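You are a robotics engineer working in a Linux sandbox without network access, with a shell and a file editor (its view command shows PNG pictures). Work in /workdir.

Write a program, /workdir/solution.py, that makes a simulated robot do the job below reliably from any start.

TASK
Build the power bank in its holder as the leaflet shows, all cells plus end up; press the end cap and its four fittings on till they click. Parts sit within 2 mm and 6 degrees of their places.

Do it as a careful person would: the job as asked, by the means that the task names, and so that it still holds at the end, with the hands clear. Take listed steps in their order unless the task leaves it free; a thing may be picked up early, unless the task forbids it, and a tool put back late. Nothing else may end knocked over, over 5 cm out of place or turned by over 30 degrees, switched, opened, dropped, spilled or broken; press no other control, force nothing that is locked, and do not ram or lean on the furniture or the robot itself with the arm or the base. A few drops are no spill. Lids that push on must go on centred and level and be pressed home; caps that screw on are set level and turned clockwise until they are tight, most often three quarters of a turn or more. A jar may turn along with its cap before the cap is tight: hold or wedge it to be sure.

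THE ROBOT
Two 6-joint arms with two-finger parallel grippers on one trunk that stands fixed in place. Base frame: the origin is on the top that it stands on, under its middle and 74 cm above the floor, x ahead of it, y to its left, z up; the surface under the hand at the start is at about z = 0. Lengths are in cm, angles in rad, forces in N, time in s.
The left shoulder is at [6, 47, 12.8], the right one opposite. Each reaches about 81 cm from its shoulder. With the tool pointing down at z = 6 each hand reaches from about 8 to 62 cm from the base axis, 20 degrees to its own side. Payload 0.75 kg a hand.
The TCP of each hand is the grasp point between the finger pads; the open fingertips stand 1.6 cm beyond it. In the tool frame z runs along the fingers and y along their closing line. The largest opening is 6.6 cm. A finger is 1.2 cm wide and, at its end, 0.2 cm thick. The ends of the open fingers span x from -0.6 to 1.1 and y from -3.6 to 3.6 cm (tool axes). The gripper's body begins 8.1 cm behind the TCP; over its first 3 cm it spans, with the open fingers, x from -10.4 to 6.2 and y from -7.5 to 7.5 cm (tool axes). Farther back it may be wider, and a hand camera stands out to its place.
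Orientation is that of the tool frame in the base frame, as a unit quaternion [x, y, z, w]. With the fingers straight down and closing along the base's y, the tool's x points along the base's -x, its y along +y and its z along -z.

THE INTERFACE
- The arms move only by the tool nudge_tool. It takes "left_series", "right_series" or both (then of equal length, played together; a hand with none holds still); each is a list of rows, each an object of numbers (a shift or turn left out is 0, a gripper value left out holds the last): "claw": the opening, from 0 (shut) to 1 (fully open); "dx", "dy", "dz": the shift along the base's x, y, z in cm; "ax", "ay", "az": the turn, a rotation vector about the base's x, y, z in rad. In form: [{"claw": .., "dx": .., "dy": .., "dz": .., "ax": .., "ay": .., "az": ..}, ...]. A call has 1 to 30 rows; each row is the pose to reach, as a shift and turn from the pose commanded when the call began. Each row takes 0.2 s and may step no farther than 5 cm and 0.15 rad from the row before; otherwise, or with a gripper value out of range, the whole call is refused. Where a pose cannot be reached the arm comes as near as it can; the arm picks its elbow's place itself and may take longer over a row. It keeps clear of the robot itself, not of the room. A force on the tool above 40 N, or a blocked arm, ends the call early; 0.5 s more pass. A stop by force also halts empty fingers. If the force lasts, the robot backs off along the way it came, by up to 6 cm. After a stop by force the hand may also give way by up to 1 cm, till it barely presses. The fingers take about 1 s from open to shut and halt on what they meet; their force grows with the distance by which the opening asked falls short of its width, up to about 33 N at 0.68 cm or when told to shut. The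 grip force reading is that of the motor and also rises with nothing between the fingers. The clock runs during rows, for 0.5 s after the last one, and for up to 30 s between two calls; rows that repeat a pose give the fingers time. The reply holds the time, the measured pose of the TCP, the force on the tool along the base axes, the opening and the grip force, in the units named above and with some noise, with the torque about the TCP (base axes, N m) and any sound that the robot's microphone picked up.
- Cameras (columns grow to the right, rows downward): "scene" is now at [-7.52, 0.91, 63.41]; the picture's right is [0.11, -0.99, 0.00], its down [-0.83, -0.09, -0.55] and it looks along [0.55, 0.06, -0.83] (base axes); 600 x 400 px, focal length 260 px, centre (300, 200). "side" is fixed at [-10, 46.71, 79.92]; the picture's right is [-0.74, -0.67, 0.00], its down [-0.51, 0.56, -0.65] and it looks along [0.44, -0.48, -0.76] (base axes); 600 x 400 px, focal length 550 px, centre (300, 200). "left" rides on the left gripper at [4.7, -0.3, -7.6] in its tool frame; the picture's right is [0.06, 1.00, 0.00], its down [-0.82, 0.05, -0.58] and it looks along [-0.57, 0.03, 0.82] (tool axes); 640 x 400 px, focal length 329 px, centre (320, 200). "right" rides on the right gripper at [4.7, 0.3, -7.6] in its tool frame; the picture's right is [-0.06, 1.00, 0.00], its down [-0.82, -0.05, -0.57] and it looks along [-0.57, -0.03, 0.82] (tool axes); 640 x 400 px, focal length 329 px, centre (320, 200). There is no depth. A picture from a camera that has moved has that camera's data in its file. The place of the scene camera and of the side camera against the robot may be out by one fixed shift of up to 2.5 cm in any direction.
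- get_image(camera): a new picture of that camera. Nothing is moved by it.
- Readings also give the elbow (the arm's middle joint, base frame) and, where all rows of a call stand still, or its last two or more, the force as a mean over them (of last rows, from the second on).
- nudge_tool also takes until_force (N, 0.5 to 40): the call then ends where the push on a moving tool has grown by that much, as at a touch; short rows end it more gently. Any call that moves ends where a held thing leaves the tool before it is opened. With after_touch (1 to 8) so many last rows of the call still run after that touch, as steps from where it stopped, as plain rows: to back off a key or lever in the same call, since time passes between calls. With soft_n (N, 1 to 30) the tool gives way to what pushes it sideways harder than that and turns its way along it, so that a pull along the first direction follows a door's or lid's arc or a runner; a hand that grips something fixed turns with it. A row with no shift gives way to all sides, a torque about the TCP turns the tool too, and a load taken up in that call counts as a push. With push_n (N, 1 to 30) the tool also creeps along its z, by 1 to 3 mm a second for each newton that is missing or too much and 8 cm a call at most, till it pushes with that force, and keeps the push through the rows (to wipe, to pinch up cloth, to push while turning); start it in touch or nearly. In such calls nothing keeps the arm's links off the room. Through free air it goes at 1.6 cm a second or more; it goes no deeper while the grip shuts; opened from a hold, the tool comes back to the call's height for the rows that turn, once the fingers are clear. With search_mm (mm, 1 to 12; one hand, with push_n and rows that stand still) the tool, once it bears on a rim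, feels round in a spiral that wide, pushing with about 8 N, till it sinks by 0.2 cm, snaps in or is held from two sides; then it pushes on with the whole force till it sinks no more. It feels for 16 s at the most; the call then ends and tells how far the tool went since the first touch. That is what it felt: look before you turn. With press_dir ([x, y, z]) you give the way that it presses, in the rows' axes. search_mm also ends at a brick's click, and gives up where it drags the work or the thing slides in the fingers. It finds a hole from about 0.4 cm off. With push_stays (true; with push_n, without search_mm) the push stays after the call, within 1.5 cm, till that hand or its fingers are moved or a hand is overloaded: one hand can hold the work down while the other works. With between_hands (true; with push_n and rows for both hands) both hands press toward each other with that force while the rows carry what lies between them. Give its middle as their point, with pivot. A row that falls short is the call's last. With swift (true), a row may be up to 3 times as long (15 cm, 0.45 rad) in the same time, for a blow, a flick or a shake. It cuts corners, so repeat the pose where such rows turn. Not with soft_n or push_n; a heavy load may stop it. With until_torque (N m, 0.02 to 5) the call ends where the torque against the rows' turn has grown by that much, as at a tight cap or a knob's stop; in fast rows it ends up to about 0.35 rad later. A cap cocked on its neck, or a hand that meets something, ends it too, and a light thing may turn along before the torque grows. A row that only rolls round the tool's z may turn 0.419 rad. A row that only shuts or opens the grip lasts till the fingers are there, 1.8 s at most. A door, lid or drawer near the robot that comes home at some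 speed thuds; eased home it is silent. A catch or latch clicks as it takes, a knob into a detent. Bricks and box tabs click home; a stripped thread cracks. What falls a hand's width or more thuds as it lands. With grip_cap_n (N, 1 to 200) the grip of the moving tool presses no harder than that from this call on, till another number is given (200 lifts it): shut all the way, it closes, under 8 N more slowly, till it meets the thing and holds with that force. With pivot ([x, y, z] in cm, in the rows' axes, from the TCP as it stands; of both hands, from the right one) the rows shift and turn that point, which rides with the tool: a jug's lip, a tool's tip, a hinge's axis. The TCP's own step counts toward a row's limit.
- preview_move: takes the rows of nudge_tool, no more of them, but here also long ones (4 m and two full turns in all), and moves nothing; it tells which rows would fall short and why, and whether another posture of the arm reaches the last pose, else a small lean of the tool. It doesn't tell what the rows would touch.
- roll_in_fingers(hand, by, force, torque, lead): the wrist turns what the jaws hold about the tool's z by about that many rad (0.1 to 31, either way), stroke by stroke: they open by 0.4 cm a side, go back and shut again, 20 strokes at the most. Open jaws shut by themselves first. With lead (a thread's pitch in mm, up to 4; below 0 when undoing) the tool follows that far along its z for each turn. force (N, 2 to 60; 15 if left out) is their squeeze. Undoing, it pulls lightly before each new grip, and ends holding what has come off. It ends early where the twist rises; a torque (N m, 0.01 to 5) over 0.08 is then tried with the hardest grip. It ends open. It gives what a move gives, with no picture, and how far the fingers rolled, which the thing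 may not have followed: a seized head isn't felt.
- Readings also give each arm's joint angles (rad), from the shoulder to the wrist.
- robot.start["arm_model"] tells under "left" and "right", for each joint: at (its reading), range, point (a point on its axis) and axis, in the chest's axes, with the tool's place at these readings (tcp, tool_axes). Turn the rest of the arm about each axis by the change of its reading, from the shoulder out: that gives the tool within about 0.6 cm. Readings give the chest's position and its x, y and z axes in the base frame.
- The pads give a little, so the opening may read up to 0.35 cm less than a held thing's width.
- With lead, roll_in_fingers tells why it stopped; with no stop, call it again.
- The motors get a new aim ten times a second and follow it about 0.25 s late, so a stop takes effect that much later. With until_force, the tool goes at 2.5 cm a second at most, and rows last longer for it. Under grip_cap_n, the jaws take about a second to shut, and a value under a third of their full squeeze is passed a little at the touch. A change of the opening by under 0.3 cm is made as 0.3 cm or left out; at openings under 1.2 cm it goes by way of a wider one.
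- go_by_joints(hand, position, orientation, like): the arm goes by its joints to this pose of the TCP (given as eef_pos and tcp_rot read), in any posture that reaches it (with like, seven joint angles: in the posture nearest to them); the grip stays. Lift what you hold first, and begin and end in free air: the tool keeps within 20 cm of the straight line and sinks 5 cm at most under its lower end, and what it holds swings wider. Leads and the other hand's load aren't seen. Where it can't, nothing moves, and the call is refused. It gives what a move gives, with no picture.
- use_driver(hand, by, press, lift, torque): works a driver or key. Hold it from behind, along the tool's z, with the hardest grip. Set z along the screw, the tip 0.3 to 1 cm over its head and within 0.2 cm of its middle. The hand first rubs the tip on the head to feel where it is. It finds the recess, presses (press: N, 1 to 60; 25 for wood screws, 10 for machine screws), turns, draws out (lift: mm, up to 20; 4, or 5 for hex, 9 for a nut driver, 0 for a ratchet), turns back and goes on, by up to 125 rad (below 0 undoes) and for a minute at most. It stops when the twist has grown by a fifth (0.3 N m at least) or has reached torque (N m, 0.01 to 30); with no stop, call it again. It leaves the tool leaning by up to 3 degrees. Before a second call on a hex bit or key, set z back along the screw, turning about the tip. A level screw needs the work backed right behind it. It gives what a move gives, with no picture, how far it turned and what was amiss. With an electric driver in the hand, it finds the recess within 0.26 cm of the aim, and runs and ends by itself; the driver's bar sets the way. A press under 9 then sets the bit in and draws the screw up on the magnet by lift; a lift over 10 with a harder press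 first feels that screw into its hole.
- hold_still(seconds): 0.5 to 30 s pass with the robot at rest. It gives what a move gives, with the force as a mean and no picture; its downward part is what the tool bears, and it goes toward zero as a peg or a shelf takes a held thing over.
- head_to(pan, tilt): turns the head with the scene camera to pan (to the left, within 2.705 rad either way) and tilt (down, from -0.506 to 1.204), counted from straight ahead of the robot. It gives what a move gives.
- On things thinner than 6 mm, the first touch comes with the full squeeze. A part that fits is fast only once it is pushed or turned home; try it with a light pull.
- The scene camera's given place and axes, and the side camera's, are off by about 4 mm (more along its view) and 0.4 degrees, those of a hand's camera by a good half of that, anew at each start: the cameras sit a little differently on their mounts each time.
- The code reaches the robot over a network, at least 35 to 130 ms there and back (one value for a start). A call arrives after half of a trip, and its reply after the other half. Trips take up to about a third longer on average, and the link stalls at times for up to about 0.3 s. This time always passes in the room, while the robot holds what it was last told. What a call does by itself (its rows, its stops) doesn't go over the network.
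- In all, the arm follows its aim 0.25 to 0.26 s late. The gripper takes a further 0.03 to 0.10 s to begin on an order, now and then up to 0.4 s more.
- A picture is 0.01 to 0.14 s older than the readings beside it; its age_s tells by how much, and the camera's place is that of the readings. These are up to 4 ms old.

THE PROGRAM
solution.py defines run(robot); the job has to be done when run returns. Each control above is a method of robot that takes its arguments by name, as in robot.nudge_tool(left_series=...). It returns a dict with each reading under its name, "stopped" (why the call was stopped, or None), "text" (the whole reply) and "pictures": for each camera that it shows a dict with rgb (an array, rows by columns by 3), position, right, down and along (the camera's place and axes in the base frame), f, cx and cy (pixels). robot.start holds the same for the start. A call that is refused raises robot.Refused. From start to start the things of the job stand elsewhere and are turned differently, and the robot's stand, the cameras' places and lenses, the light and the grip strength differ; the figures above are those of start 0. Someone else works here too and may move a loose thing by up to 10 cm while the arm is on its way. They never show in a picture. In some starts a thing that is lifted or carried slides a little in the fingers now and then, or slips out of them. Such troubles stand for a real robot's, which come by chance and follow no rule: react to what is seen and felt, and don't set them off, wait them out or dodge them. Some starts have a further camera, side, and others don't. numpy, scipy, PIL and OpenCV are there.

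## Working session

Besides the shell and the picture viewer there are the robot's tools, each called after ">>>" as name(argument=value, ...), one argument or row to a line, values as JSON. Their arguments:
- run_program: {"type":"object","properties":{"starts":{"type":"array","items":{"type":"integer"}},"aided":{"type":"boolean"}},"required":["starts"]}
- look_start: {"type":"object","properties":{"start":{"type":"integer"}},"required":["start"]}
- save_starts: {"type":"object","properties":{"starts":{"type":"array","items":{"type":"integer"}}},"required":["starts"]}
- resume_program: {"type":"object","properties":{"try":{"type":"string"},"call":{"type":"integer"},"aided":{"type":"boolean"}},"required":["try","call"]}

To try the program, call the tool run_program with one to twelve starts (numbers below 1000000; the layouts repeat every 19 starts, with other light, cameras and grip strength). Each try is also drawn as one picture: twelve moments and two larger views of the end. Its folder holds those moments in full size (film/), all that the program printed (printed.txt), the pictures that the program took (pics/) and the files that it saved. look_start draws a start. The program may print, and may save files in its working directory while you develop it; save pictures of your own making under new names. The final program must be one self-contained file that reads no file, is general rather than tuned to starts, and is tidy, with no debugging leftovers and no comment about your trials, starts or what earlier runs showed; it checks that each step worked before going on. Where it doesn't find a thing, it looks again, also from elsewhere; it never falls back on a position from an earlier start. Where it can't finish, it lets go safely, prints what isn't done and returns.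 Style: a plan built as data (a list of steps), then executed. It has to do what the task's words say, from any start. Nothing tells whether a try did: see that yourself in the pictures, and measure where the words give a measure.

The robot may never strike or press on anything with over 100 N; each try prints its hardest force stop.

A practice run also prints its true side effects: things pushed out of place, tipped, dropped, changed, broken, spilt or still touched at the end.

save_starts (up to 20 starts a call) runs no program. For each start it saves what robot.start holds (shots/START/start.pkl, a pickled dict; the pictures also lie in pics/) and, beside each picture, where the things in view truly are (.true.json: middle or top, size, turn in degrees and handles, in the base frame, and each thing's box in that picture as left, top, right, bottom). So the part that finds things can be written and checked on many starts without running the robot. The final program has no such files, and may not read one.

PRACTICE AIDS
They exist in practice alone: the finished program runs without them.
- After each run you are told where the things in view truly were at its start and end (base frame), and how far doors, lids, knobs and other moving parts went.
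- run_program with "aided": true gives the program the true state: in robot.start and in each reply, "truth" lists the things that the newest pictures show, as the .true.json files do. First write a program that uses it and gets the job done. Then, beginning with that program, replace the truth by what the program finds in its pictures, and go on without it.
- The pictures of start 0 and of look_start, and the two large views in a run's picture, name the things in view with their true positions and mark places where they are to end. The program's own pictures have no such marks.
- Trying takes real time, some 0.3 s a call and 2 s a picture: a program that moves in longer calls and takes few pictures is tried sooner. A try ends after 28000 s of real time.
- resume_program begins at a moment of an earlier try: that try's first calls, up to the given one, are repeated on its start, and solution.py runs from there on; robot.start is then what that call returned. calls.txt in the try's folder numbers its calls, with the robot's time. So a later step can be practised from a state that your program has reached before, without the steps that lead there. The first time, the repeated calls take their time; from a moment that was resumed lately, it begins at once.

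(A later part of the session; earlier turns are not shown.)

>>> run_program(
  starts=[175,176,177,178,179,180,181,182],
)

```text
start 175: the program ran to its end; ended at 1312 s after 1083 calls; force stops 0; side effects: none; picture: runs/059_start175/film.png
truly, at the start (base frame, cm): purple cell middle [6.0, 10.8, 3.3], turned 93.0 degrees; purple cell middle [8.8, 4.3, 3.3], turned 76.0 degrees; purple cell middle [9.6, 8.2, 3.3], turned 6.0 degrees; purple cell middle [16.8, 26.5, 3.6], turned 51.0 degrees; purple cell middle [22.0, 16.0, 3.9], turned -90.0 degrees; purple cell middle [22.0, 11.8, 3.9], turned -90.0 degrees; orange cell spacer middle [29.0, 33.3, 0.9], turned -4.0 degrees; contact strip middle [35.8, 23.5, 1.1], turned -92.0 degrees; green charge board middle [29.8, 7.5, 1.4], turned -88.0 degrees; charge gauge middle [35.8, 7.5, 1.3], turned -90.0 degrees; blue aluminium sleeve middle [32.9, -16.8, 3.8], turned 88.0 degrees; white end cap middle [27.8, -21.5, 1.5], turned -90.0 degrees; rubber port cover middle [7.4, -14.7, 0.6], turned 136.0 degrees; rubber port cover middle [12.1, -21.8, 0.9], turned 138.0 degrees; red power button middle [12.1, 0.2, 0.9], turned -130.0 degrees; yellow torch lens middle [4.3, -23.3, 0.6], turned 2.0 degrees
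truly, at the end (base frame, cm): purple cell middle [20.2, 1.5, 4.7], turned 82.0 degrees; purple cell middle [20.3, -6.7, 4.7], turned -18.0 degrees; purple cell middle [20.2, 3.5, 4.7], turned 117.0 degrees; purple cell middle [20.3, -4.7, 4.7], turned -114.0 degrees; purple cell middle [20.3, -2.6, 4.7], turned -113.0 degrees; orange cell spacer middle [20.3, -1.6, 8.0], turned -90.0 degrees; contact strip middle [20.3, -1.6, 8.3], turned -89.0 degrees; green charge board middle [20.3, -1.6, 8.9], turned -90.0 degrees; charge gauge middle [20.3, -2.4, 8.9], turned -90.0 degrees; blue aluminium sleeve middle [20.3, -1.6, 6.0], turned 90.0 degrees; white end cap middle [20.3, -1.6, 9.9], turned -90.0 degrees; rubber port cover middle [20.3, 0.4, 10.5], turned 91.0 degrees; rubber port cover middle [20.3, 2.8, 10.5], turned 91.0 degrees; red power button middle [20.3, -4.9, 10.5], turned -33.0 degrees; yellow torch lens middle [20.3, -6.6, 10.5], turned -19.0 degrees; red phone middle [25.1, -66.0, 6.7], turned -90.0 degrees
The power bank is built.

start 176: the program ran to its end; ended at 1312 s after 1063 calls; force stops 0; side effects: none; picture: runs/059_start176/film.png
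truly, at the start (base frame, cm): purple cell middle [6.3, 10.3, 3.3], turned 25.0 degrees; purple cell middle [7.3, 15.6, 0.9], turned 90.0 degrees; purple cell middle [8.5, -10.2, 0.9], turned -87.0 degrees; purple cell middle [17.4, 27.2, 3.6], turned 91.0 degrees; purple cell middle [22.0, 16.0, 3.9], turned -90.0 degrees; purple cell middle [22.0, 11.8, 3.9], turned -90.0 degrees; orange cell spacer middle [39.5, 25.2, 1.0], turned 91.0 degrees; contact strip middle [35.8, 23.5, 1.1], turned -92.0 degrees; green charge board middle [29.8, 7.5, 1.4], turned -88.0 degrees; charge gauge middle [35.8, 7.5, 1.3], turned -90.0 degrees; blue aluminium sleeve middle [35.3, -21.5, 3.8], turned -92.0 degrees; white end cap middle [27.8, -21.5, 1.5], turned -90.0 degrees; rubber port cover middle [12.1, -18.2, 0.9], turned -178.0 degrees; rubber port cover middle [1.4, -18.1, 0.6], turned -102.0 degrees; red power button middle [6.8, 5.6, 0.6], turned -84.0 degrees; yellow torch lens middle [17.1, -25.7, 0.9], turned -104.0 degrees
truly, at the end (base frame, cm): purple cell middle [20.3, -6.7, 4.7], turned 29.0 degrees; purple cell middle [20.3, 3.5, 4.7], turned 39.0 degrees; purple cell middle [20.3, 1.5, 4.7], turned -99.0 degrees; purple cell middle [20.3, -0.5, 4.7], turned 157.0 degrees; purple cell middle [20.3, -4.6, 4.7], turned -114.0 degrees; purple cell middle [20.2, -2.6, 4.7], turned -113.0 degrees; orange cell spacer middle [20.3, -1.6, 8.0], turned 90.0 degrees; contact strip middle [20.2, -1.5, 8.3], turned -90.0 degrees; green charge board middle [20.2, -1.5, 8.9], turned -90.0 degrees; charge gauge middle [20.2, -2.3, 8.9], turned -90.0 degrees; blue aluminium sleeve middle [20.3, -1.6, 6.0], turned -90.0 degrees; white end cap middle [20.3, -1.6, 9.9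], turned -90.0 degrees; rubber port cover middle [20.3, 0.4, 10.5], turned 90.0 degrees; rubber port cover middle [20.3, 2.8, 10.5], turned -90.0 degrees; red power button middle [20.3, -4.9, 10.5], turned -48.0 degrees; yellow torch lens middle [20.3, -6.6, 10.5], turned -98.0 degrees
The power bank is built.

start 177: the program ran to its end; ended at 1161 s after 987 calls; force stops 0; side effects: none; picture: runs/059_start177/film.png
truly, at the start (base frame, cm): purple cell middle [22.4, 23.3, 3.6], turned 58.0 degrees; purple cell middle [26.6, 16.0, 3.9], turned -90.0 degrees; purple cell middle [22.5, -10.8, 3.6], turned 40.0 degrees; purple cell middle [47.9, 32.3, 3.6], turned -29.0 degrees; purple cell middle [32.0, 16.0, 3.9], turned -90.0 degrees; purple cell middle [32.0, 11.8, 3.9], turned -90.0 degrees; orange cell spacer middle [35.2, 32.6, 1.0], turned 60.0 degrees; contact strip middle [45.8, 23.5, 1.1], turned -92.0 degrees; green charge board middle [39.8, 7.5, 1.4], turned -88.0 degrees; charge gauge middle [45.8, 7.5, 1.3], turned -90.0 degrees; blue aluminium sleeve middle [45.3, -21.5, 3.8], turned -92.0 degrees; white end cap middle [37.8, -21.5, 1.5], turned -90.0 degrees; rubber port cover middle [14.6, -13.6, 0.6], turned -34.0 degrees; rubber port cover middle [23.3, -24.0, 0.9], turned 2.0 degrees; red power button middle [22.0, -6.8, 0.9], turned -10.0 degrees; yellow torch lens middle [16.0, -23.2, 0.6], turned -148.0 degrees
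truly, at the end (base frame, cm): purple cell middle [30.3, 1.5, 4.7], turned 34.0 degrees; purple cell middle [30.3, 3.6, 4.7], turned -112.0 degrees; purple cell middle [30.3, -6.6, 4.7], turned 45.0 degrees; purple cell middle [30.3, -2.6, 4.7], turned -83.0 degrees; purple cell middle [30.3, -4.6, 4.7], turned -114.0 degrees; purple cell middle [30.3, -0.5, 4.7], turned -113.0 degrees; orange cell spacer middle [30.3, -1.6, 8.0], turned 91.0 degrees; contact strip middle [30.3, -1.6, 8.3], turned -89.0 degrees; green charge board middle [30.3, -1.6, 8.9], turned -89.0 degrees; charge gauge middle [30.3, -2.3, 8.9], turned -89.0 degrees; blue aluminium sleeve middle [30.3, -1.5, 6.0], turned -89.0 degrees; white end cap middle [30.3, -1.5, 9.9], turned -89.0 degrees; rubber port cover middle [30.3, 0.5, 10.5], turned -89.0 degrees; rubber port cover middle [30.2, 2.9, 10.5], turned 92.0 degrees; red power button middle [30.4, -4.8, 10.5], turned 57.0 degrees; yellow torch lens middle [30.4, -6.5, 10.5], turned -141.0 degrees
The power bank is built.

start 178: the program ran to its end; ended at 1181 s after 1006 calls; force stops 1, the hardest at 40 N; side effects: none; picture: runs/059_start178/film.png
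truly, at the start (base frame, cm): purple cell middle [11.9, 4.7, 3.3], turned -29.0 degrees; purple cell middle [26.6, 16.0, 3.9], turned -90.0 degrees; purple cell middle [18.8, 1.8, 3.3], turned 105.0 degrees; purple cell middle [49.5, 21.1, 3.6], turned 176.0 degrees; purple cell middle [32.0, 16.0, 3.9], turned -90.0 degrees; purple cell middle [32.0, 11.8, 3.9], turned -90.0 degrees; orange cell spacer middle [38.2, 24.9, 1.0], turned 102.0 degrees; contact strip middle [45.8, 23.5, 1.1], turned -92.0 degrees; green charge board middle [39.8, 7.5, 1.4], turned -88.0 degrees; charge gauge middle [45.8, 7.5, 1.3], turned -90.0 degrees; blue aluminium sleeve middle [45.3, -21.5, 3.8], turned -92.0 degrees; white end cap middle [37.8, -21.5, 1.5], turned -90.0 degrees; rubber port cover middle [19.0, -17.0, 0.6], turned -163.0 degrees; rubber port cover middle [11.3, -21.2, 0.6], turned -138.0 degrees; yellow torch lens middle [25.1, -13.6, 0.9], turned -168.0 degrees; power bank base middle [30.3, -1.5, 2.3], turned -90.0 degrees
truly, at the end (base frame, cm): purple cell middle [30.3, -4.7, 4.7], turned -23.0 degrees; purple cell middle [30.2, 1.4, 4.7], turned -114.0 degrees; purple cell middle [30.3, -6.8, 4.7], turned 114.0 degrees; purple cell middle [30.2, 3.4, 4.7], turned 122.0 degrees; purple cell middle [30.3, -2.7, 4.7], turned -115.0 degrees; purple cell middle [30.3, -0.7, 4.7], turned -115.0 degrees; orange cell spacer middle [30.3, -1.7, 8.0], turned 91.0 degrees; contact strip middle [30.3, -1.6, 8.3], turned -89.0 degrees; green charge board middle [30.3, -1.6, 8.9], turned -90.0 degrees; charge gauge middle [30.2, -2.4, 8.9], turned -90.0 degrees; blue aluminium sleeve middle [30.2, -1.7, 6.0], turned -89.0 degrees; white end cap middle [30.2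, -1.7, 9.9], turned -89.0 degrees; rubber port cover middle [30.2, 0.3, 10.5], turned -89.0 degrees; rubber port cover middle [30.2, 2.7, 10.5], turned -89.0 degrees; red power button middle [30.3, -5.0, 10.5], turned 124.0 degrees; yellow torch lens middle [30.3, -6.7, 10.5], turned -169.0 degrees
The power bank is built.

start 179: the program ran to its end; ended at 1341 s after 1078 calls; force stops 0; side effects: none; picture: runs/059_start179/film.png
truly, at the start (base frame, cm): purple cell middle [26.6, 20.2, 3.9], turned -90.0 degrees; purple cell middle [17.7, 18.1, 0.9], turned -96.0 degrees; purple cell middle [18.0, 6.2, 0.9], turned -95.0 degrees; purple cell middle [49.1, 23.3, 3.6], turned -112.0 degrees; purple cell middle [32.0, 16.0, 3.9], turned -90.0 degrees; purple cell middle [32.0, 11.8, 3.9], turned -90.0 degrees; orange cell spacer middle [34.9, 30.8, 1.0], turned 39.0 degrees; contact strip middle [45.8, 23.5, 1.1], turned -92.0 degrees; green charge board middle [39.8, 7.5, 1.4], turned -88.0 degrees; charge gauge middle [45.8, 7.5, 1.3], turned -90.0 degrees; blue aluminium sleeve middle [47.0, -7.0, 3.8], turned 100.0 degrees; white end cap middle [37.8, -21.5, 1.5], turned -90.0 degrees; rubber port cover middle [20.8, -7.7, 0.6], turned -30.0 degrees; rubber port cover middle [15.2, -6.8, 0.6], turned 155.0 degrees; red power button middle [17.9, 7.8, 0.6], turned -93.0 degrees; yellow torch lens middle [22.2, -22.6, 0.9], turned -64.0 degrees
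truly, at the end (base frame, cm): purple cell middle [30.3, -2.4, 4.7], turned -114.0 degrees; purple cell middle [30.3, 1.7, 4.7], turned -20.0 degrees; purple cell middle [30.3, 3.8, 4.7], turned 167.0 degrees; purple cell middle [30.3, -4.4, 4.7], turned -114.0 degrees; purple cell middle [30.3, -6.5, 4.7], turned -115.0 degrees; orange cell spacer middle [30.3, -1.3, 8.0], turned -90.0 degrees; contact strip middle [30.3, -1.3, 8.3], turned -89.0 degrees; green charge board middle [30.3, -1.3, 8.9], turned -90.0 degrees; blue aluminium sleeve middle [30.3, -1.3, 6.0], turned 90.0 degrees; white end cap middle [30.3, -1.3, 9.9], turned -90.0 degrees; rubber port cover middle [30.3, 0.7, 10.5], turned -89.0 degrees; rubber port cover middle [30.3, 3.1, 10.5], turned 90.0 degrees; red power button middle [30.3, -4.6, 10.5], turned -84.0 degrees; yellow torch lens middle [30.3, -6.3, 10.5], turned -58.0 degrees; red phone middle [35.1, -66.0, 6.7], turned -90.0 degrees; wide white plug middle [18.2, -64.1, 0.4], turned -90.0 degrees
The power bank is built.

start 180: the program ran to its end; ended at 622 s after 430 calls; force stops 0; side effects: none; picture: runs/059_start180/film.png
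truly, at the start (base frame, cm): purple cell middle [26.6, 20.2, 3.9], turned -90.0 degrees; purple cell middle [10.0, 8.8, 3.3], turned -103.0 degrees; purple cell middle [10.6, 1.6, 3.3], turned -20.0 degrees; purple cell middle [32.0, 20.2, 3.9], turned -90.0 degrees; purple cell middle [32.0, 16.0, 3.9], turned -90.0 degrees; purple cell middle [32.0, 11.8, 3.9], turned -90.0 degrees; orange cell spacer middle [32.6, 28.0, 1.0], turned 176.0 degrees; contact strip middle [45.8, 23.5, 1.1], turned -92.0 degrees; green charge board middle [39.8, 7.5, 1.4], turned -88.0 degrees; charge gauge middle [45.8, 7.5, 1.3], turned -90.0 degrees; blue aluminium sleeve middle [45.3, -21.5, 3.8], turned -92.0 degrees; white end cap middle [37.8, -21.5, 1.5], turned -90.0 degrees; rubber port cover middle [27.6, -20.8, 0.9], turned -124.0 degrees; rubber port cover middle [21.1, -11.2, 0.6], turned 85.0 degrees; yellow torch lens middle [13.0, -13.3, 0.6], turned -160.0 degrees; power bank base middle [30.3, -1.5, 2.3], turned -90.0 degrees
truly, at the end (base frame, cm): purple cell middle [30.3, -2.5, 4.7], turned -114.0 degrees; purple cell middle [30.3, -6.6, 4.7], turned -127.0 degrees; purple cell middle [30.3, -4.6, 4.7], turned -15.0 degrees; purple cell middle [30.3, 1.5, 4.7], turned -114.0 degrees; purple cell middle [30.4, -0.5, 4.7], turned -114.0 degrees; purple cell middle [28.1, 9.1, 1.2], turned 90.0 degrees; orange cell spacer middle [32.6, 28.0, 1.0], turned 176.0 degrees; contact strip middle [45.8, 23.5, 1.1], turned -92.0 degrees; green charge board middle [39.8, 7.5, 1.4], turned -88.0 degrees; charge gauge middle [45.8, 7.5, 1.3], turned -90.0 degrees; blue aluminium sleeve middle [45.3, -21.5, 3.8], turned -92.0 degrees; white end cap middle [37.8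, -21.5, 1.5], turned -90.0 degrees; rubber port cover middle [27.6, -20.8, 0.9], turned -124.0 degrees; rubber port cover middle [21.1, -11.2, 0.6], turned 85.0 degrees; yellow torch lens middle [13.0, -13.3, 0.6], turned -160.0 degrees; red phone middle [35.1, -66.0, 6.7], turned -90.0 degrees
the left arm was stopped: stopped in row 7 (left hand): the held thing left the tool; the commanded pose is now the measured one; trying again
the left arm was stopped: stopped in row 19 (left hand): the held thing left the tool; the commanded pose is now the measured one; trying again
there is no way to grip the cell; trying again
there is no way to grip the cell; trying again
there is no way to grip the cell; trying again
there is no way to grip the cell; trying again
there is no way to grip the cell; trying again
there is no way to grip the cell; trying again
there is no way to grip the cell; trying again
Stopped: too many tries have failed.  Not done: cell, spacer, contact strip, board, gauge, sleeve, end cap, red button, yellow lens, port cover, port cover.

start 181: the program ran to its end; ended at 1294 s after 1045 calls; force stops 0; side effects: none; picture: runs/059_start181/film.png
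truly, at the start (base frame, cm): purple cell middle [7.9, 21.4, 0.9], turned 92.0 degrees; purple cell middle [7.9, 18.0, 0.9], turned -93.0 degrees; purple cell middle [5.1, -13.3, 3.3], turned 132.0 degrees; purple cell middle [22.9, 24.9, 3.6], turned -45.0 degrees; purple cell middle [22.0, 16.0, 3.9], turned -90.0 degrees; purple cell middle [22.0, 11.8, 3.9], turned -90.0 degrees; orange cell spacer middle [25.3, 29.2, 1.0], turned -2.0 degrees; contact strip middle [35.8, 23.5, 1.1], turned -92.0 degrees; green charge board middle [29.8, 7.5, 1.4], turned -88.0 degrees; charge gauge middle [35.8, 7.5, 1.3], turned -90.0 degrees; blue aluminium sleeve middle [34.7, -20.8, 3.8], turned -69.0 degrees; white end cap middle [27.8, -21.5, 1.5], turned -90.0 degrees; rubber port cover middle [20.5, -25.6, 0.9], turned -74.0 degrees; rubber port cover middle [16.2, -18.8, 0.9], turned 167.0 degrees; red power button middle [16.8, -12.2, 0.9], turned -10.0 degrees; yellow torch lens middle [10.0, -6.3, 0.6], turned 32.0 degrees
truly, at the end (base frame, cm): purple cell middle [20.3, 3.5, 4.7], turned 131.0 degrees; purple cell middle [20.3, 1.5, 4.7], turned 0.0 degrees; purple cell middle [20.3, -4.6, 4.7], turned 107.0 degrees; purple cell middle [20.4, -6.7, 4.7], turned -67.0 degrees; purple cell middle [20.4, -2.6, 4.7], turned -114.0 degrees; purple cell middle [20.3, -0.6, 4.7], turned -113.0 degrees; orange cell spacer middle [20.3, -1.6, 8.0], turned -89.0 degrees; contact strip middle [20.3, -1.6, 8.3], turned -89.0 degrees; green charge board middle [20.3, -1.6, 8.9], turned -89.0 degrees; charge gauge middle [20.3, -2.4, 8.9], turned -89.0 degrees; blue aluminium sleeve middle [20.3, -1.5, 6.0], turned -89.0 degrees; white end cap middle [20.3, -1.5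, 9.9], turned -89.0 degrees; rubber port cover middle [20.2, 2.8, 10.5], turned -89.0 degrees; rubber port cover middle [20.3, 0.4, 10.5], turned 91.0 degrees; red power button middle [20.4, -4.8, 10.5], turned -4.0 degrees; yellow torch lens middle [20.4, -6.5, 10.5], turned 8.0 degrees
The power bank is built.

start 182: the program ran to its end; ended at 1204 s after 1055 calls; force stops 0; side effects: none; picture: runs/059_start182/film.png
truly, at the start (base frame, cm): purple cell middle [26.6, 20.2, 3.9], turned -90.0 degrees; purple cell middle [14.9, 16.8, 3.3], turned 73.0 degrees; purple cell middle [18.1, 14.7, 0.9], turned 87.0 degrees; purple cell middle [32.0, 20.2, 3.9], turned -90.0 degrees; purple cell middle [32.0, 16.0, 3.9], turned -90.0 degrees; purple cell middle [32.2, -13.3, 3.6], turned 129.0 degrees; orange cell spacer middle [39.4, 26.9, 1.0], turned 97.0 degrees; contact strip middle [45.8, 23.5, 1.1], turned -92.0 degrees; green charge board middle [39.8, 7.5, 1.4], turned -88.0 degrees; charge gauge middle [45.8, 7.5, 1.3], turned -90.0 degrees; blue aluminium sleeve middle [45.4, -19.3, 3.8], turned 58.0 degrees; white end cap middle [37.8, -21.5, 1.5], turned -90.0 degrees; rubber port cover middle [16.2, -12.0, 0.6], turned 36.0 degrees; rubber port cover middle [23.2, -26.4, 0.9], turned -119.0 degrees; red power button middle [29.2, -23.2, 0.9], turned 66.0 degrees; yellow torch lens middle [21.0, -1.4, 0.6], turned -57.0 degrees
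truly, at the end (base frame, cm): purple cell middle [30.3, -4.6, 4.7], turned -112.0 degrees; purple cell middle [30.3, 1.5, 4.7], turned 81.0 degrees; purple cell middle [30.3, 3.6, 4.7], turned 178.0 degrees; purple cell middle [30.3, -0.5, 4.7], turned -112.0 degrees; purple cell middle [30.3, -2.6, 4.7], turned -113.0 degrees; purple cell middle [30.3, -6.7, 4.7], turned 166.0 degrees; orange cell spacer middle [30.3, -1.6, 8.0], turned 90.0 degrees; contact strip middle [30.3, -1.6, 8.3], turned -90.0 degrees; green charge board middle [30.3, -1.6, 8.9], turned -90.0 degrees; charge gauge middle [30.3, -2.5, 8.9], turned -89.0 degrees; blue aluminium sleeve middle [30.3, -1.6, 6.0], turned 90.0 degrees; white end cap middle [30.3, -1.6, 9.9], turned -90.0 degrees; rubber port cover middle [30.3, 0.4, 10.5], turned 90.0 degrees; rubber port cover middle [30.2, 2.8, 10.5], turned -90.0 degrees; red power button middle [30.3, -4.9, 10.5], turned 101.0 degrees; yellow torch lens middle [30.3, -6.6, 10.5], turned -107.0 degrees
The power bank is built.
```

```bash
cd /workdir; grep -v "creep\|locate\|stops so far" runs/059_start180/log.txt | sed -n '/STEP 5/,$p' | cut -c1-190 | head -70; ls runs/059_start180 | grep -v "^[vo]0" ; for s in 175 176 177 178 179 181 182; do echo $s $(sed -n '/STEP 6 /,/STEP 7 /p' runs/059_start$s/log.txt | grep -o "rests [^ ]*" ) "|" $(sed -n '/STEP 10 /,/STEP 11 /p' runs/059_start$s/log.txt | grep -o "rests [^ ]*"); done
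```

```text
STEP 5 cell 378 time 595 cpu 62
  POLES [380] tilt 90 [[None], [6.78]]
 PICK 380 cell left [35.47 10.23  1.26] tilt 90 gap 1.4 tool z [-0.17 -0.73 -0.66]
  POLES [383, 385, 388] tilt 89 [[None, None, None], [None, None, None]]
  jaws [0.2 0.  0.3] mm [-0.1 -0.2 -0.1] deg w 1.72
  grip 396 True agree 0.92 moved [-0.2  0.8 -0.1] mm [-0.4  0.2  0.1] deg w 1.72
  tips in part [4.75 5.49]
 SETDOWN 396 cell [14. 12.  0.]
   call 397 {} {'stopped': 'stopped in row 19 (left hand): the held thing left the tool; the commanded pose is now the measured one', 'stopped in row 19 (left hand)': 'the held thing left th
PRINT 397 the left arm was stopped: stopped in row 19 (left hand): the held thing left the tool; the commanded pose is now the measured one; trying again
EXAMINE [21.69 10.28  1.  ] left [400, 402]
OVERVIEW 404
EXAMINE [25.97  8.49  1.  ] left [406, 408]
  FOUND cell [28.28  8.55  1.26] z 1.25 tilt 90 yaw -91 ['0.86', '0.66']
SEARCHED time 654 cpu 66
SAVED f408.pkl call 408
  POLES [410] tilt 90 [[None], [8.67]]
PRINT 410 there is no way to grip the cell; trying again
  POLES [414] tilt 90 [[None], [1.04]]
PRINT 414 there is no way to grip the cell; trying again
  POLES [417] tilt 90 [[None], [1.08]]
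PRINT 417 there is no way to grip the cell; trying again
  POLES [420] tilt 90 [[None], [1.07]]
PRINT 420 there is no way to grip the cell; trying again
  POLES [423] tilt 90 [[None], [1.05]]
PRINT 423 there is no way to grip the cell; trying again
  POLES [426] tilt 90 [[None], [1.08]]
PRINT 426 there is no way to grip the cell; trying again
  POLES [429] tilt 90 [[None], [1.05]]
PRINT 429 there is no way to grip the cell; trying again
Traceback (most recent call last):
  File "solution.py", line 2256, in _
    try: r=old(self,step)
           ~~~^^^^^^^^^^^
  File "solution.py", line 2052, in do
    raise Trouble('too many tries have failed')
<run_path>.Trouble: too many tries have failed

PRINT 429 Stopped: too many tries have failed.  Not done: cell, spacer, contact strip, board, gauge, sleeve, end cap, red button, yellow lens, port cover, port cover.
cal.pkl
calls.txt
f115.pkl
f332.pkl
f408.pkl
film
film.png
log.txt
moves.pkl
pics
printed.txt
s0.pkl
s1.pkl
s2.pkl
s3.pkl
s4.pkl
solution.py
175 rests -0.16 | rests 5.95 rests 5.93 rests 6.18 rests 0.09
176 rests -0.11 | rests 5.71 rests 0.13
177 rests -0.08 | rests 3.93 rests 0.09
178 rests -0.07 | rests 0.11
179 rests -0.12 | rests 0.17
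181 rests -0.18 | rests 0.14
182 rests -0.15 | rests 0.14
```

View /workdir/runs/059_start180/film.png

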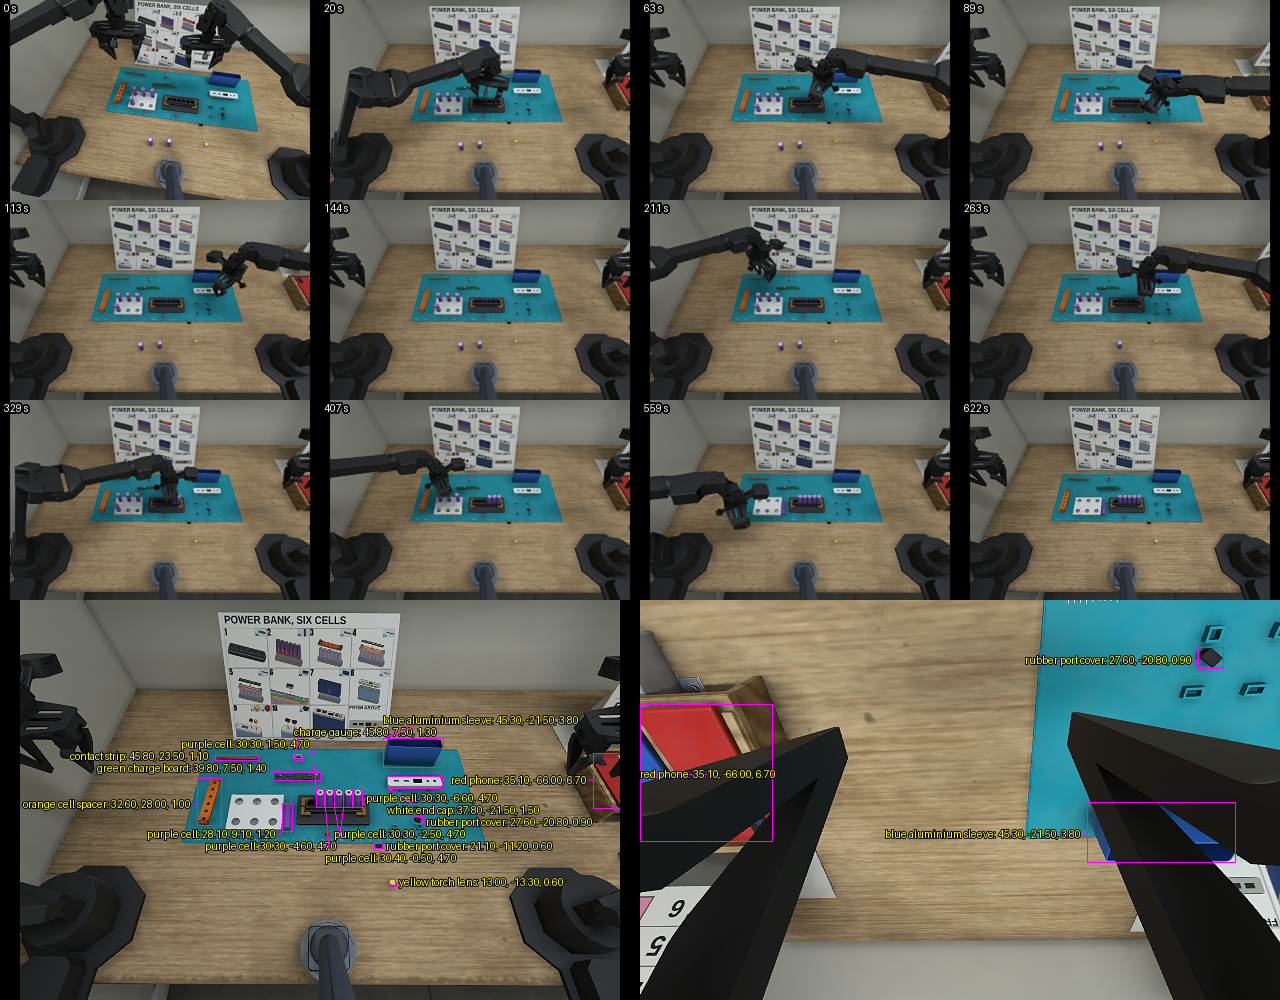

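```bash
cd /workdir && for s in 175 176 177; do echo == $s; sed -n '/STEP 10 /,/STEP 11 /p' runs/059_start$s/log.txt | grep -B5 "SINK" | cut -c1-130; done
```

```text
== 175
   creep 674   z 15.67 err [-0.2  0.2  1.1] mm [ 0.2 -0.3  0.2] deg F [4.8, 10.6, 2.5]
   creep 675   z 15.42 err [-0.  -0.3 -0.7] mm [ 0.2 -0.4  0.2] deg F [4.3, 10.7, 3.1]
   creep 676   z 15.15 err [-0.6  0.1 -0.3] mm [ 0.3 -0.4  0.2] deg F [4.8, 9.8, 3.3]
   creep 677   z 14.92 err [-0.7 -0.7 -1.2] mm [ 0.3 -0.4  0.3] deg F [3.2, 9.4, 2.8]
   creep 678   z 14.60 err [0.  0.6 1.7] mm [ 0.6 -0.5  0.4] deg F [1.5, 6.8, 2.8]
  SINK 678 from [-0.  -0.3 65.3] mm [ 0.2 -0.4  0.2] deg rests 5.95 owed 0.17 now [ 0.   0.6 59.5] mm [ 0.6 -0.5  0.4] deg
--
   creep 692   z 15.42 err [-0.1 -0.1  0.6] mm [0.3 0.2 0.2] deg F [1.3, 6.2, 4.0]
   creep 693   z 15.28 err [ 0.7 -0.1  0.8] mm [0.3 0.2 0.3] deg F [0.2, 3.2, 3.0]
   creep 694   z 15.16 err [ 0.7 -0.  -0.7] mm [0.4 0.3 0.2] deg F [2.2, 4.6, 3.9]
   creep 695   z 14.89 err [-0.1 -0.7 -1.2] mm [0.4 0.2 0.2] deg F [2.4, 5.0, 3.5]
   creep 696   z 14.57 err [-0.1 -0.2  1.8] mm [0.5 0.3 0.2] deg F [1.5, 2.7, 2.7]
  SINK 696 from [-0.1 -0.1 66.6] mm [0.3 0.2 0.2] deg rests 5.93 owed 0.18 now [-0.1 -0.2 59.3] mm [0.5 0.3 0.2] deg
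--
   creep 722   z 15.91 err [ 0.4 -0.2  0. ] mm [ 0.1 -0.4  0.1] deg F [3.8, 7.0, 3.1]
   creep 723   z 15.66 err [0.4 0.5 1.8] mm [ 0.3 -0.5  0.1] deg F [3.2, 5.8, 4.3]
   creep 724   z 15.41 err [-0.3 -0.  -1. ] mm [ 0.3 -0.5  0.1] deg F [3.0, 6.2, 4.6]
   creep 725   z 15.10 err [-0.7 -0.5 -0.7] mm [ 0.3 -0.5  0.3] deg F [2.0, 6.1, 4.0]
   creep 726   z 14.83 err [ 0.1 -0.1  1.5] mm [ 0.4 -0.6  0.4] deg F [1.0, 4.6, 4.4]
  SINK 726 from [-0.3 -0.  65. ] mm [ 0.3 -0.5  0.1] deg rests 6.18 owed 0.15 now [ 0.1 -0.1 61.8] mm [ 0.4 -0.6  0.4] deg
--
   creep 762   z 9.36 err [-0.4  0.7  0.4] mm [ 0.3 -0.1  0.2] deg F [-0.4, 1.7, 4.0]
   creep 763   z 9.20 err [-0.2  0.5 -0.4] mm [0.4 0.  0.2] deg F [0.1, 2.6, 5.0]
   creep 764   z 8.96 err [-0.1  0.7  0.2] mm [ 0.5 -0.1  0.2] deg F [1.8, 8.5, 7.8]
   creep 765   z 8.78 err [-0.   1.   1.8] mm [ 0.6 -0.1  0.2] deg F [1.5, 6.6, 8.2]
   creep 766   z 8.76 err [0.  1.5 1.7] mm [ 0.8 -0.1  0.2] deg F [2.9, 11.2, 13.5]
  SINK 766 from [ 0.1 -0.3 65.8] mm [-0.1 -0.1  0.1] deg rests 0.09 owed 0.37 now [0.  1.5 0.9] mm [ 0.8 -0.1  0.2] deg
== 176
   creep 756   z 15.22 err [-0.5 -0.5 -0.4] mm [ 0.4 -0.3  0.4] deg F [4.3, 15.7, 2.6]
   creep 757   z 14.98 err [0.3 0.3 0.8] mm [ 0.7 -0.3  0.4] deg F [3.0, 12.3, 4.3]
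   creep 758   z 14.85 err [ 0.6 -0.   0. ] mm [ 0.7 -0.3  0.3] deg F [4.0, 11.8, 3.3]
   creep 759   z 14.65 err [-0.1  0.1 -0.6] mm [ 0.7 -0.4  0.4] deg F [4.6, 11.7, 3.3]
   creep 760 T z 14.09 err [-1.6 -1.5  5. ] mm [ 0.2  0.1 -0.4] deg F [-4.8, -11.7, -3.8]
  SINK 760 from [-0.6  0.1 65.3] mm [ 0.5 -0.2  0. ] deg rests 5.71 owed 0.50 now [-1.6 -1.5 57.1] mm [ 0.2  0.1 -0.4] deg
--
   creep 790   z 9.35 err [ 0.1 -0.3 -0.3] mm [0.4 0.2 0.1] deg F [2.4, 3.2, 5.3]
   creep 791   z 9.12 err [0.4 0.1 0.3] mm [0.4 0.2 0.1] deg F [1.3, 2.7, 4.8]
   creep 792   z 8.95 err [0.1 0.8 0.9] mm [0.5 0.3 0.1] deg F [3.6, 6.1, 10.8]
   creep 793   z 8.84 err [0.2 1.1 2. ] mm [0.6 0.2 0.1] deg F [2.0, 8.0, 12.6]
   creep 794   z 8.83 err [0.3 1.6 2. ] mm [0.9 0.1 0.1] deg F [3.0, 10.2, 15.2]
  SINK 794 from [-0.  -0.2 66.1] mm [ 0.3  0.1 -0.1] deg rests 0.13 owed 0.48 now [0.3 1.6 1.3] mm [0.9 0.1 0.1] deg
== 177
   creep 670   z 13.48 err [-0.   0.7  1.5] mm [ 0.7 -0.2  0.2] deg F [6.7, 11.7, 3.6]
   creep 671   z 13.13 err [-0.7 -0.3 -2.7] mm [ 0.5 -0.2  0.4] deg F [7.7, 12.0, 2.3]
   creep 672   z 12.36 err [-0.3  0.2  2.4] mm [ 0.7 -0.3  0.5] deg F [5.5, 10.2, 4.1]
   creep 673 T z 12.10 err [-0.3 -1.8  4.7] mm [ 0.4 -0.2 -0.2] deg F [-6.2, -11.0, -4.6]
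   creep 674   z 12.37 err [-0.2 -1.5  2.2] mm [ 0.4 -0.2 -0.2] deg F [-8.1, -13.2, -3.6]
  SINK 674 from [-0.2  0.3 66.5] mm [ 0.1 -0.   0.2] deg rests 3.93 owed 0.93 now [-0.2 -1.5 39.3] mm [ 0.4 -0.2 -0.2] deg
--
   creep 707   z 9.08 err [-0.2 -0.1 -0.4] mm [0.6 0.  0.4] deg F [2.5, 3.2, 4.4]
   creep 708   z 8.84 err [-0.2  0.4  0.7] mm [0.8 0.  0.4] deg F [1.8, 3.9, 7.6]
   creep 709   z 8.71 err [-0.1  1.2  1.2] mm [0.9 0.  0.5] deg F [2.4, 5.2, 10.1]
   creep 710   z 8.63 err [-0.   1.5  1.9] mm [1.1 0.  0.5] deg F [5.8, 9.5, 15.1]
   creep 711   z 8.62 err [0.1 1.8 2. ] mm [ 1.3 -0.   0.5] deg F [6.5, 12.0, 16.0]
  SINK 711 from [-0.4 -0.3 66.3] mm [ 0.3 -0.3  0. ] deg rests 0.09 owed 0.51 now [0.1 1.8 0.9] mm [ 1.3 -0.   0.5] deg
```

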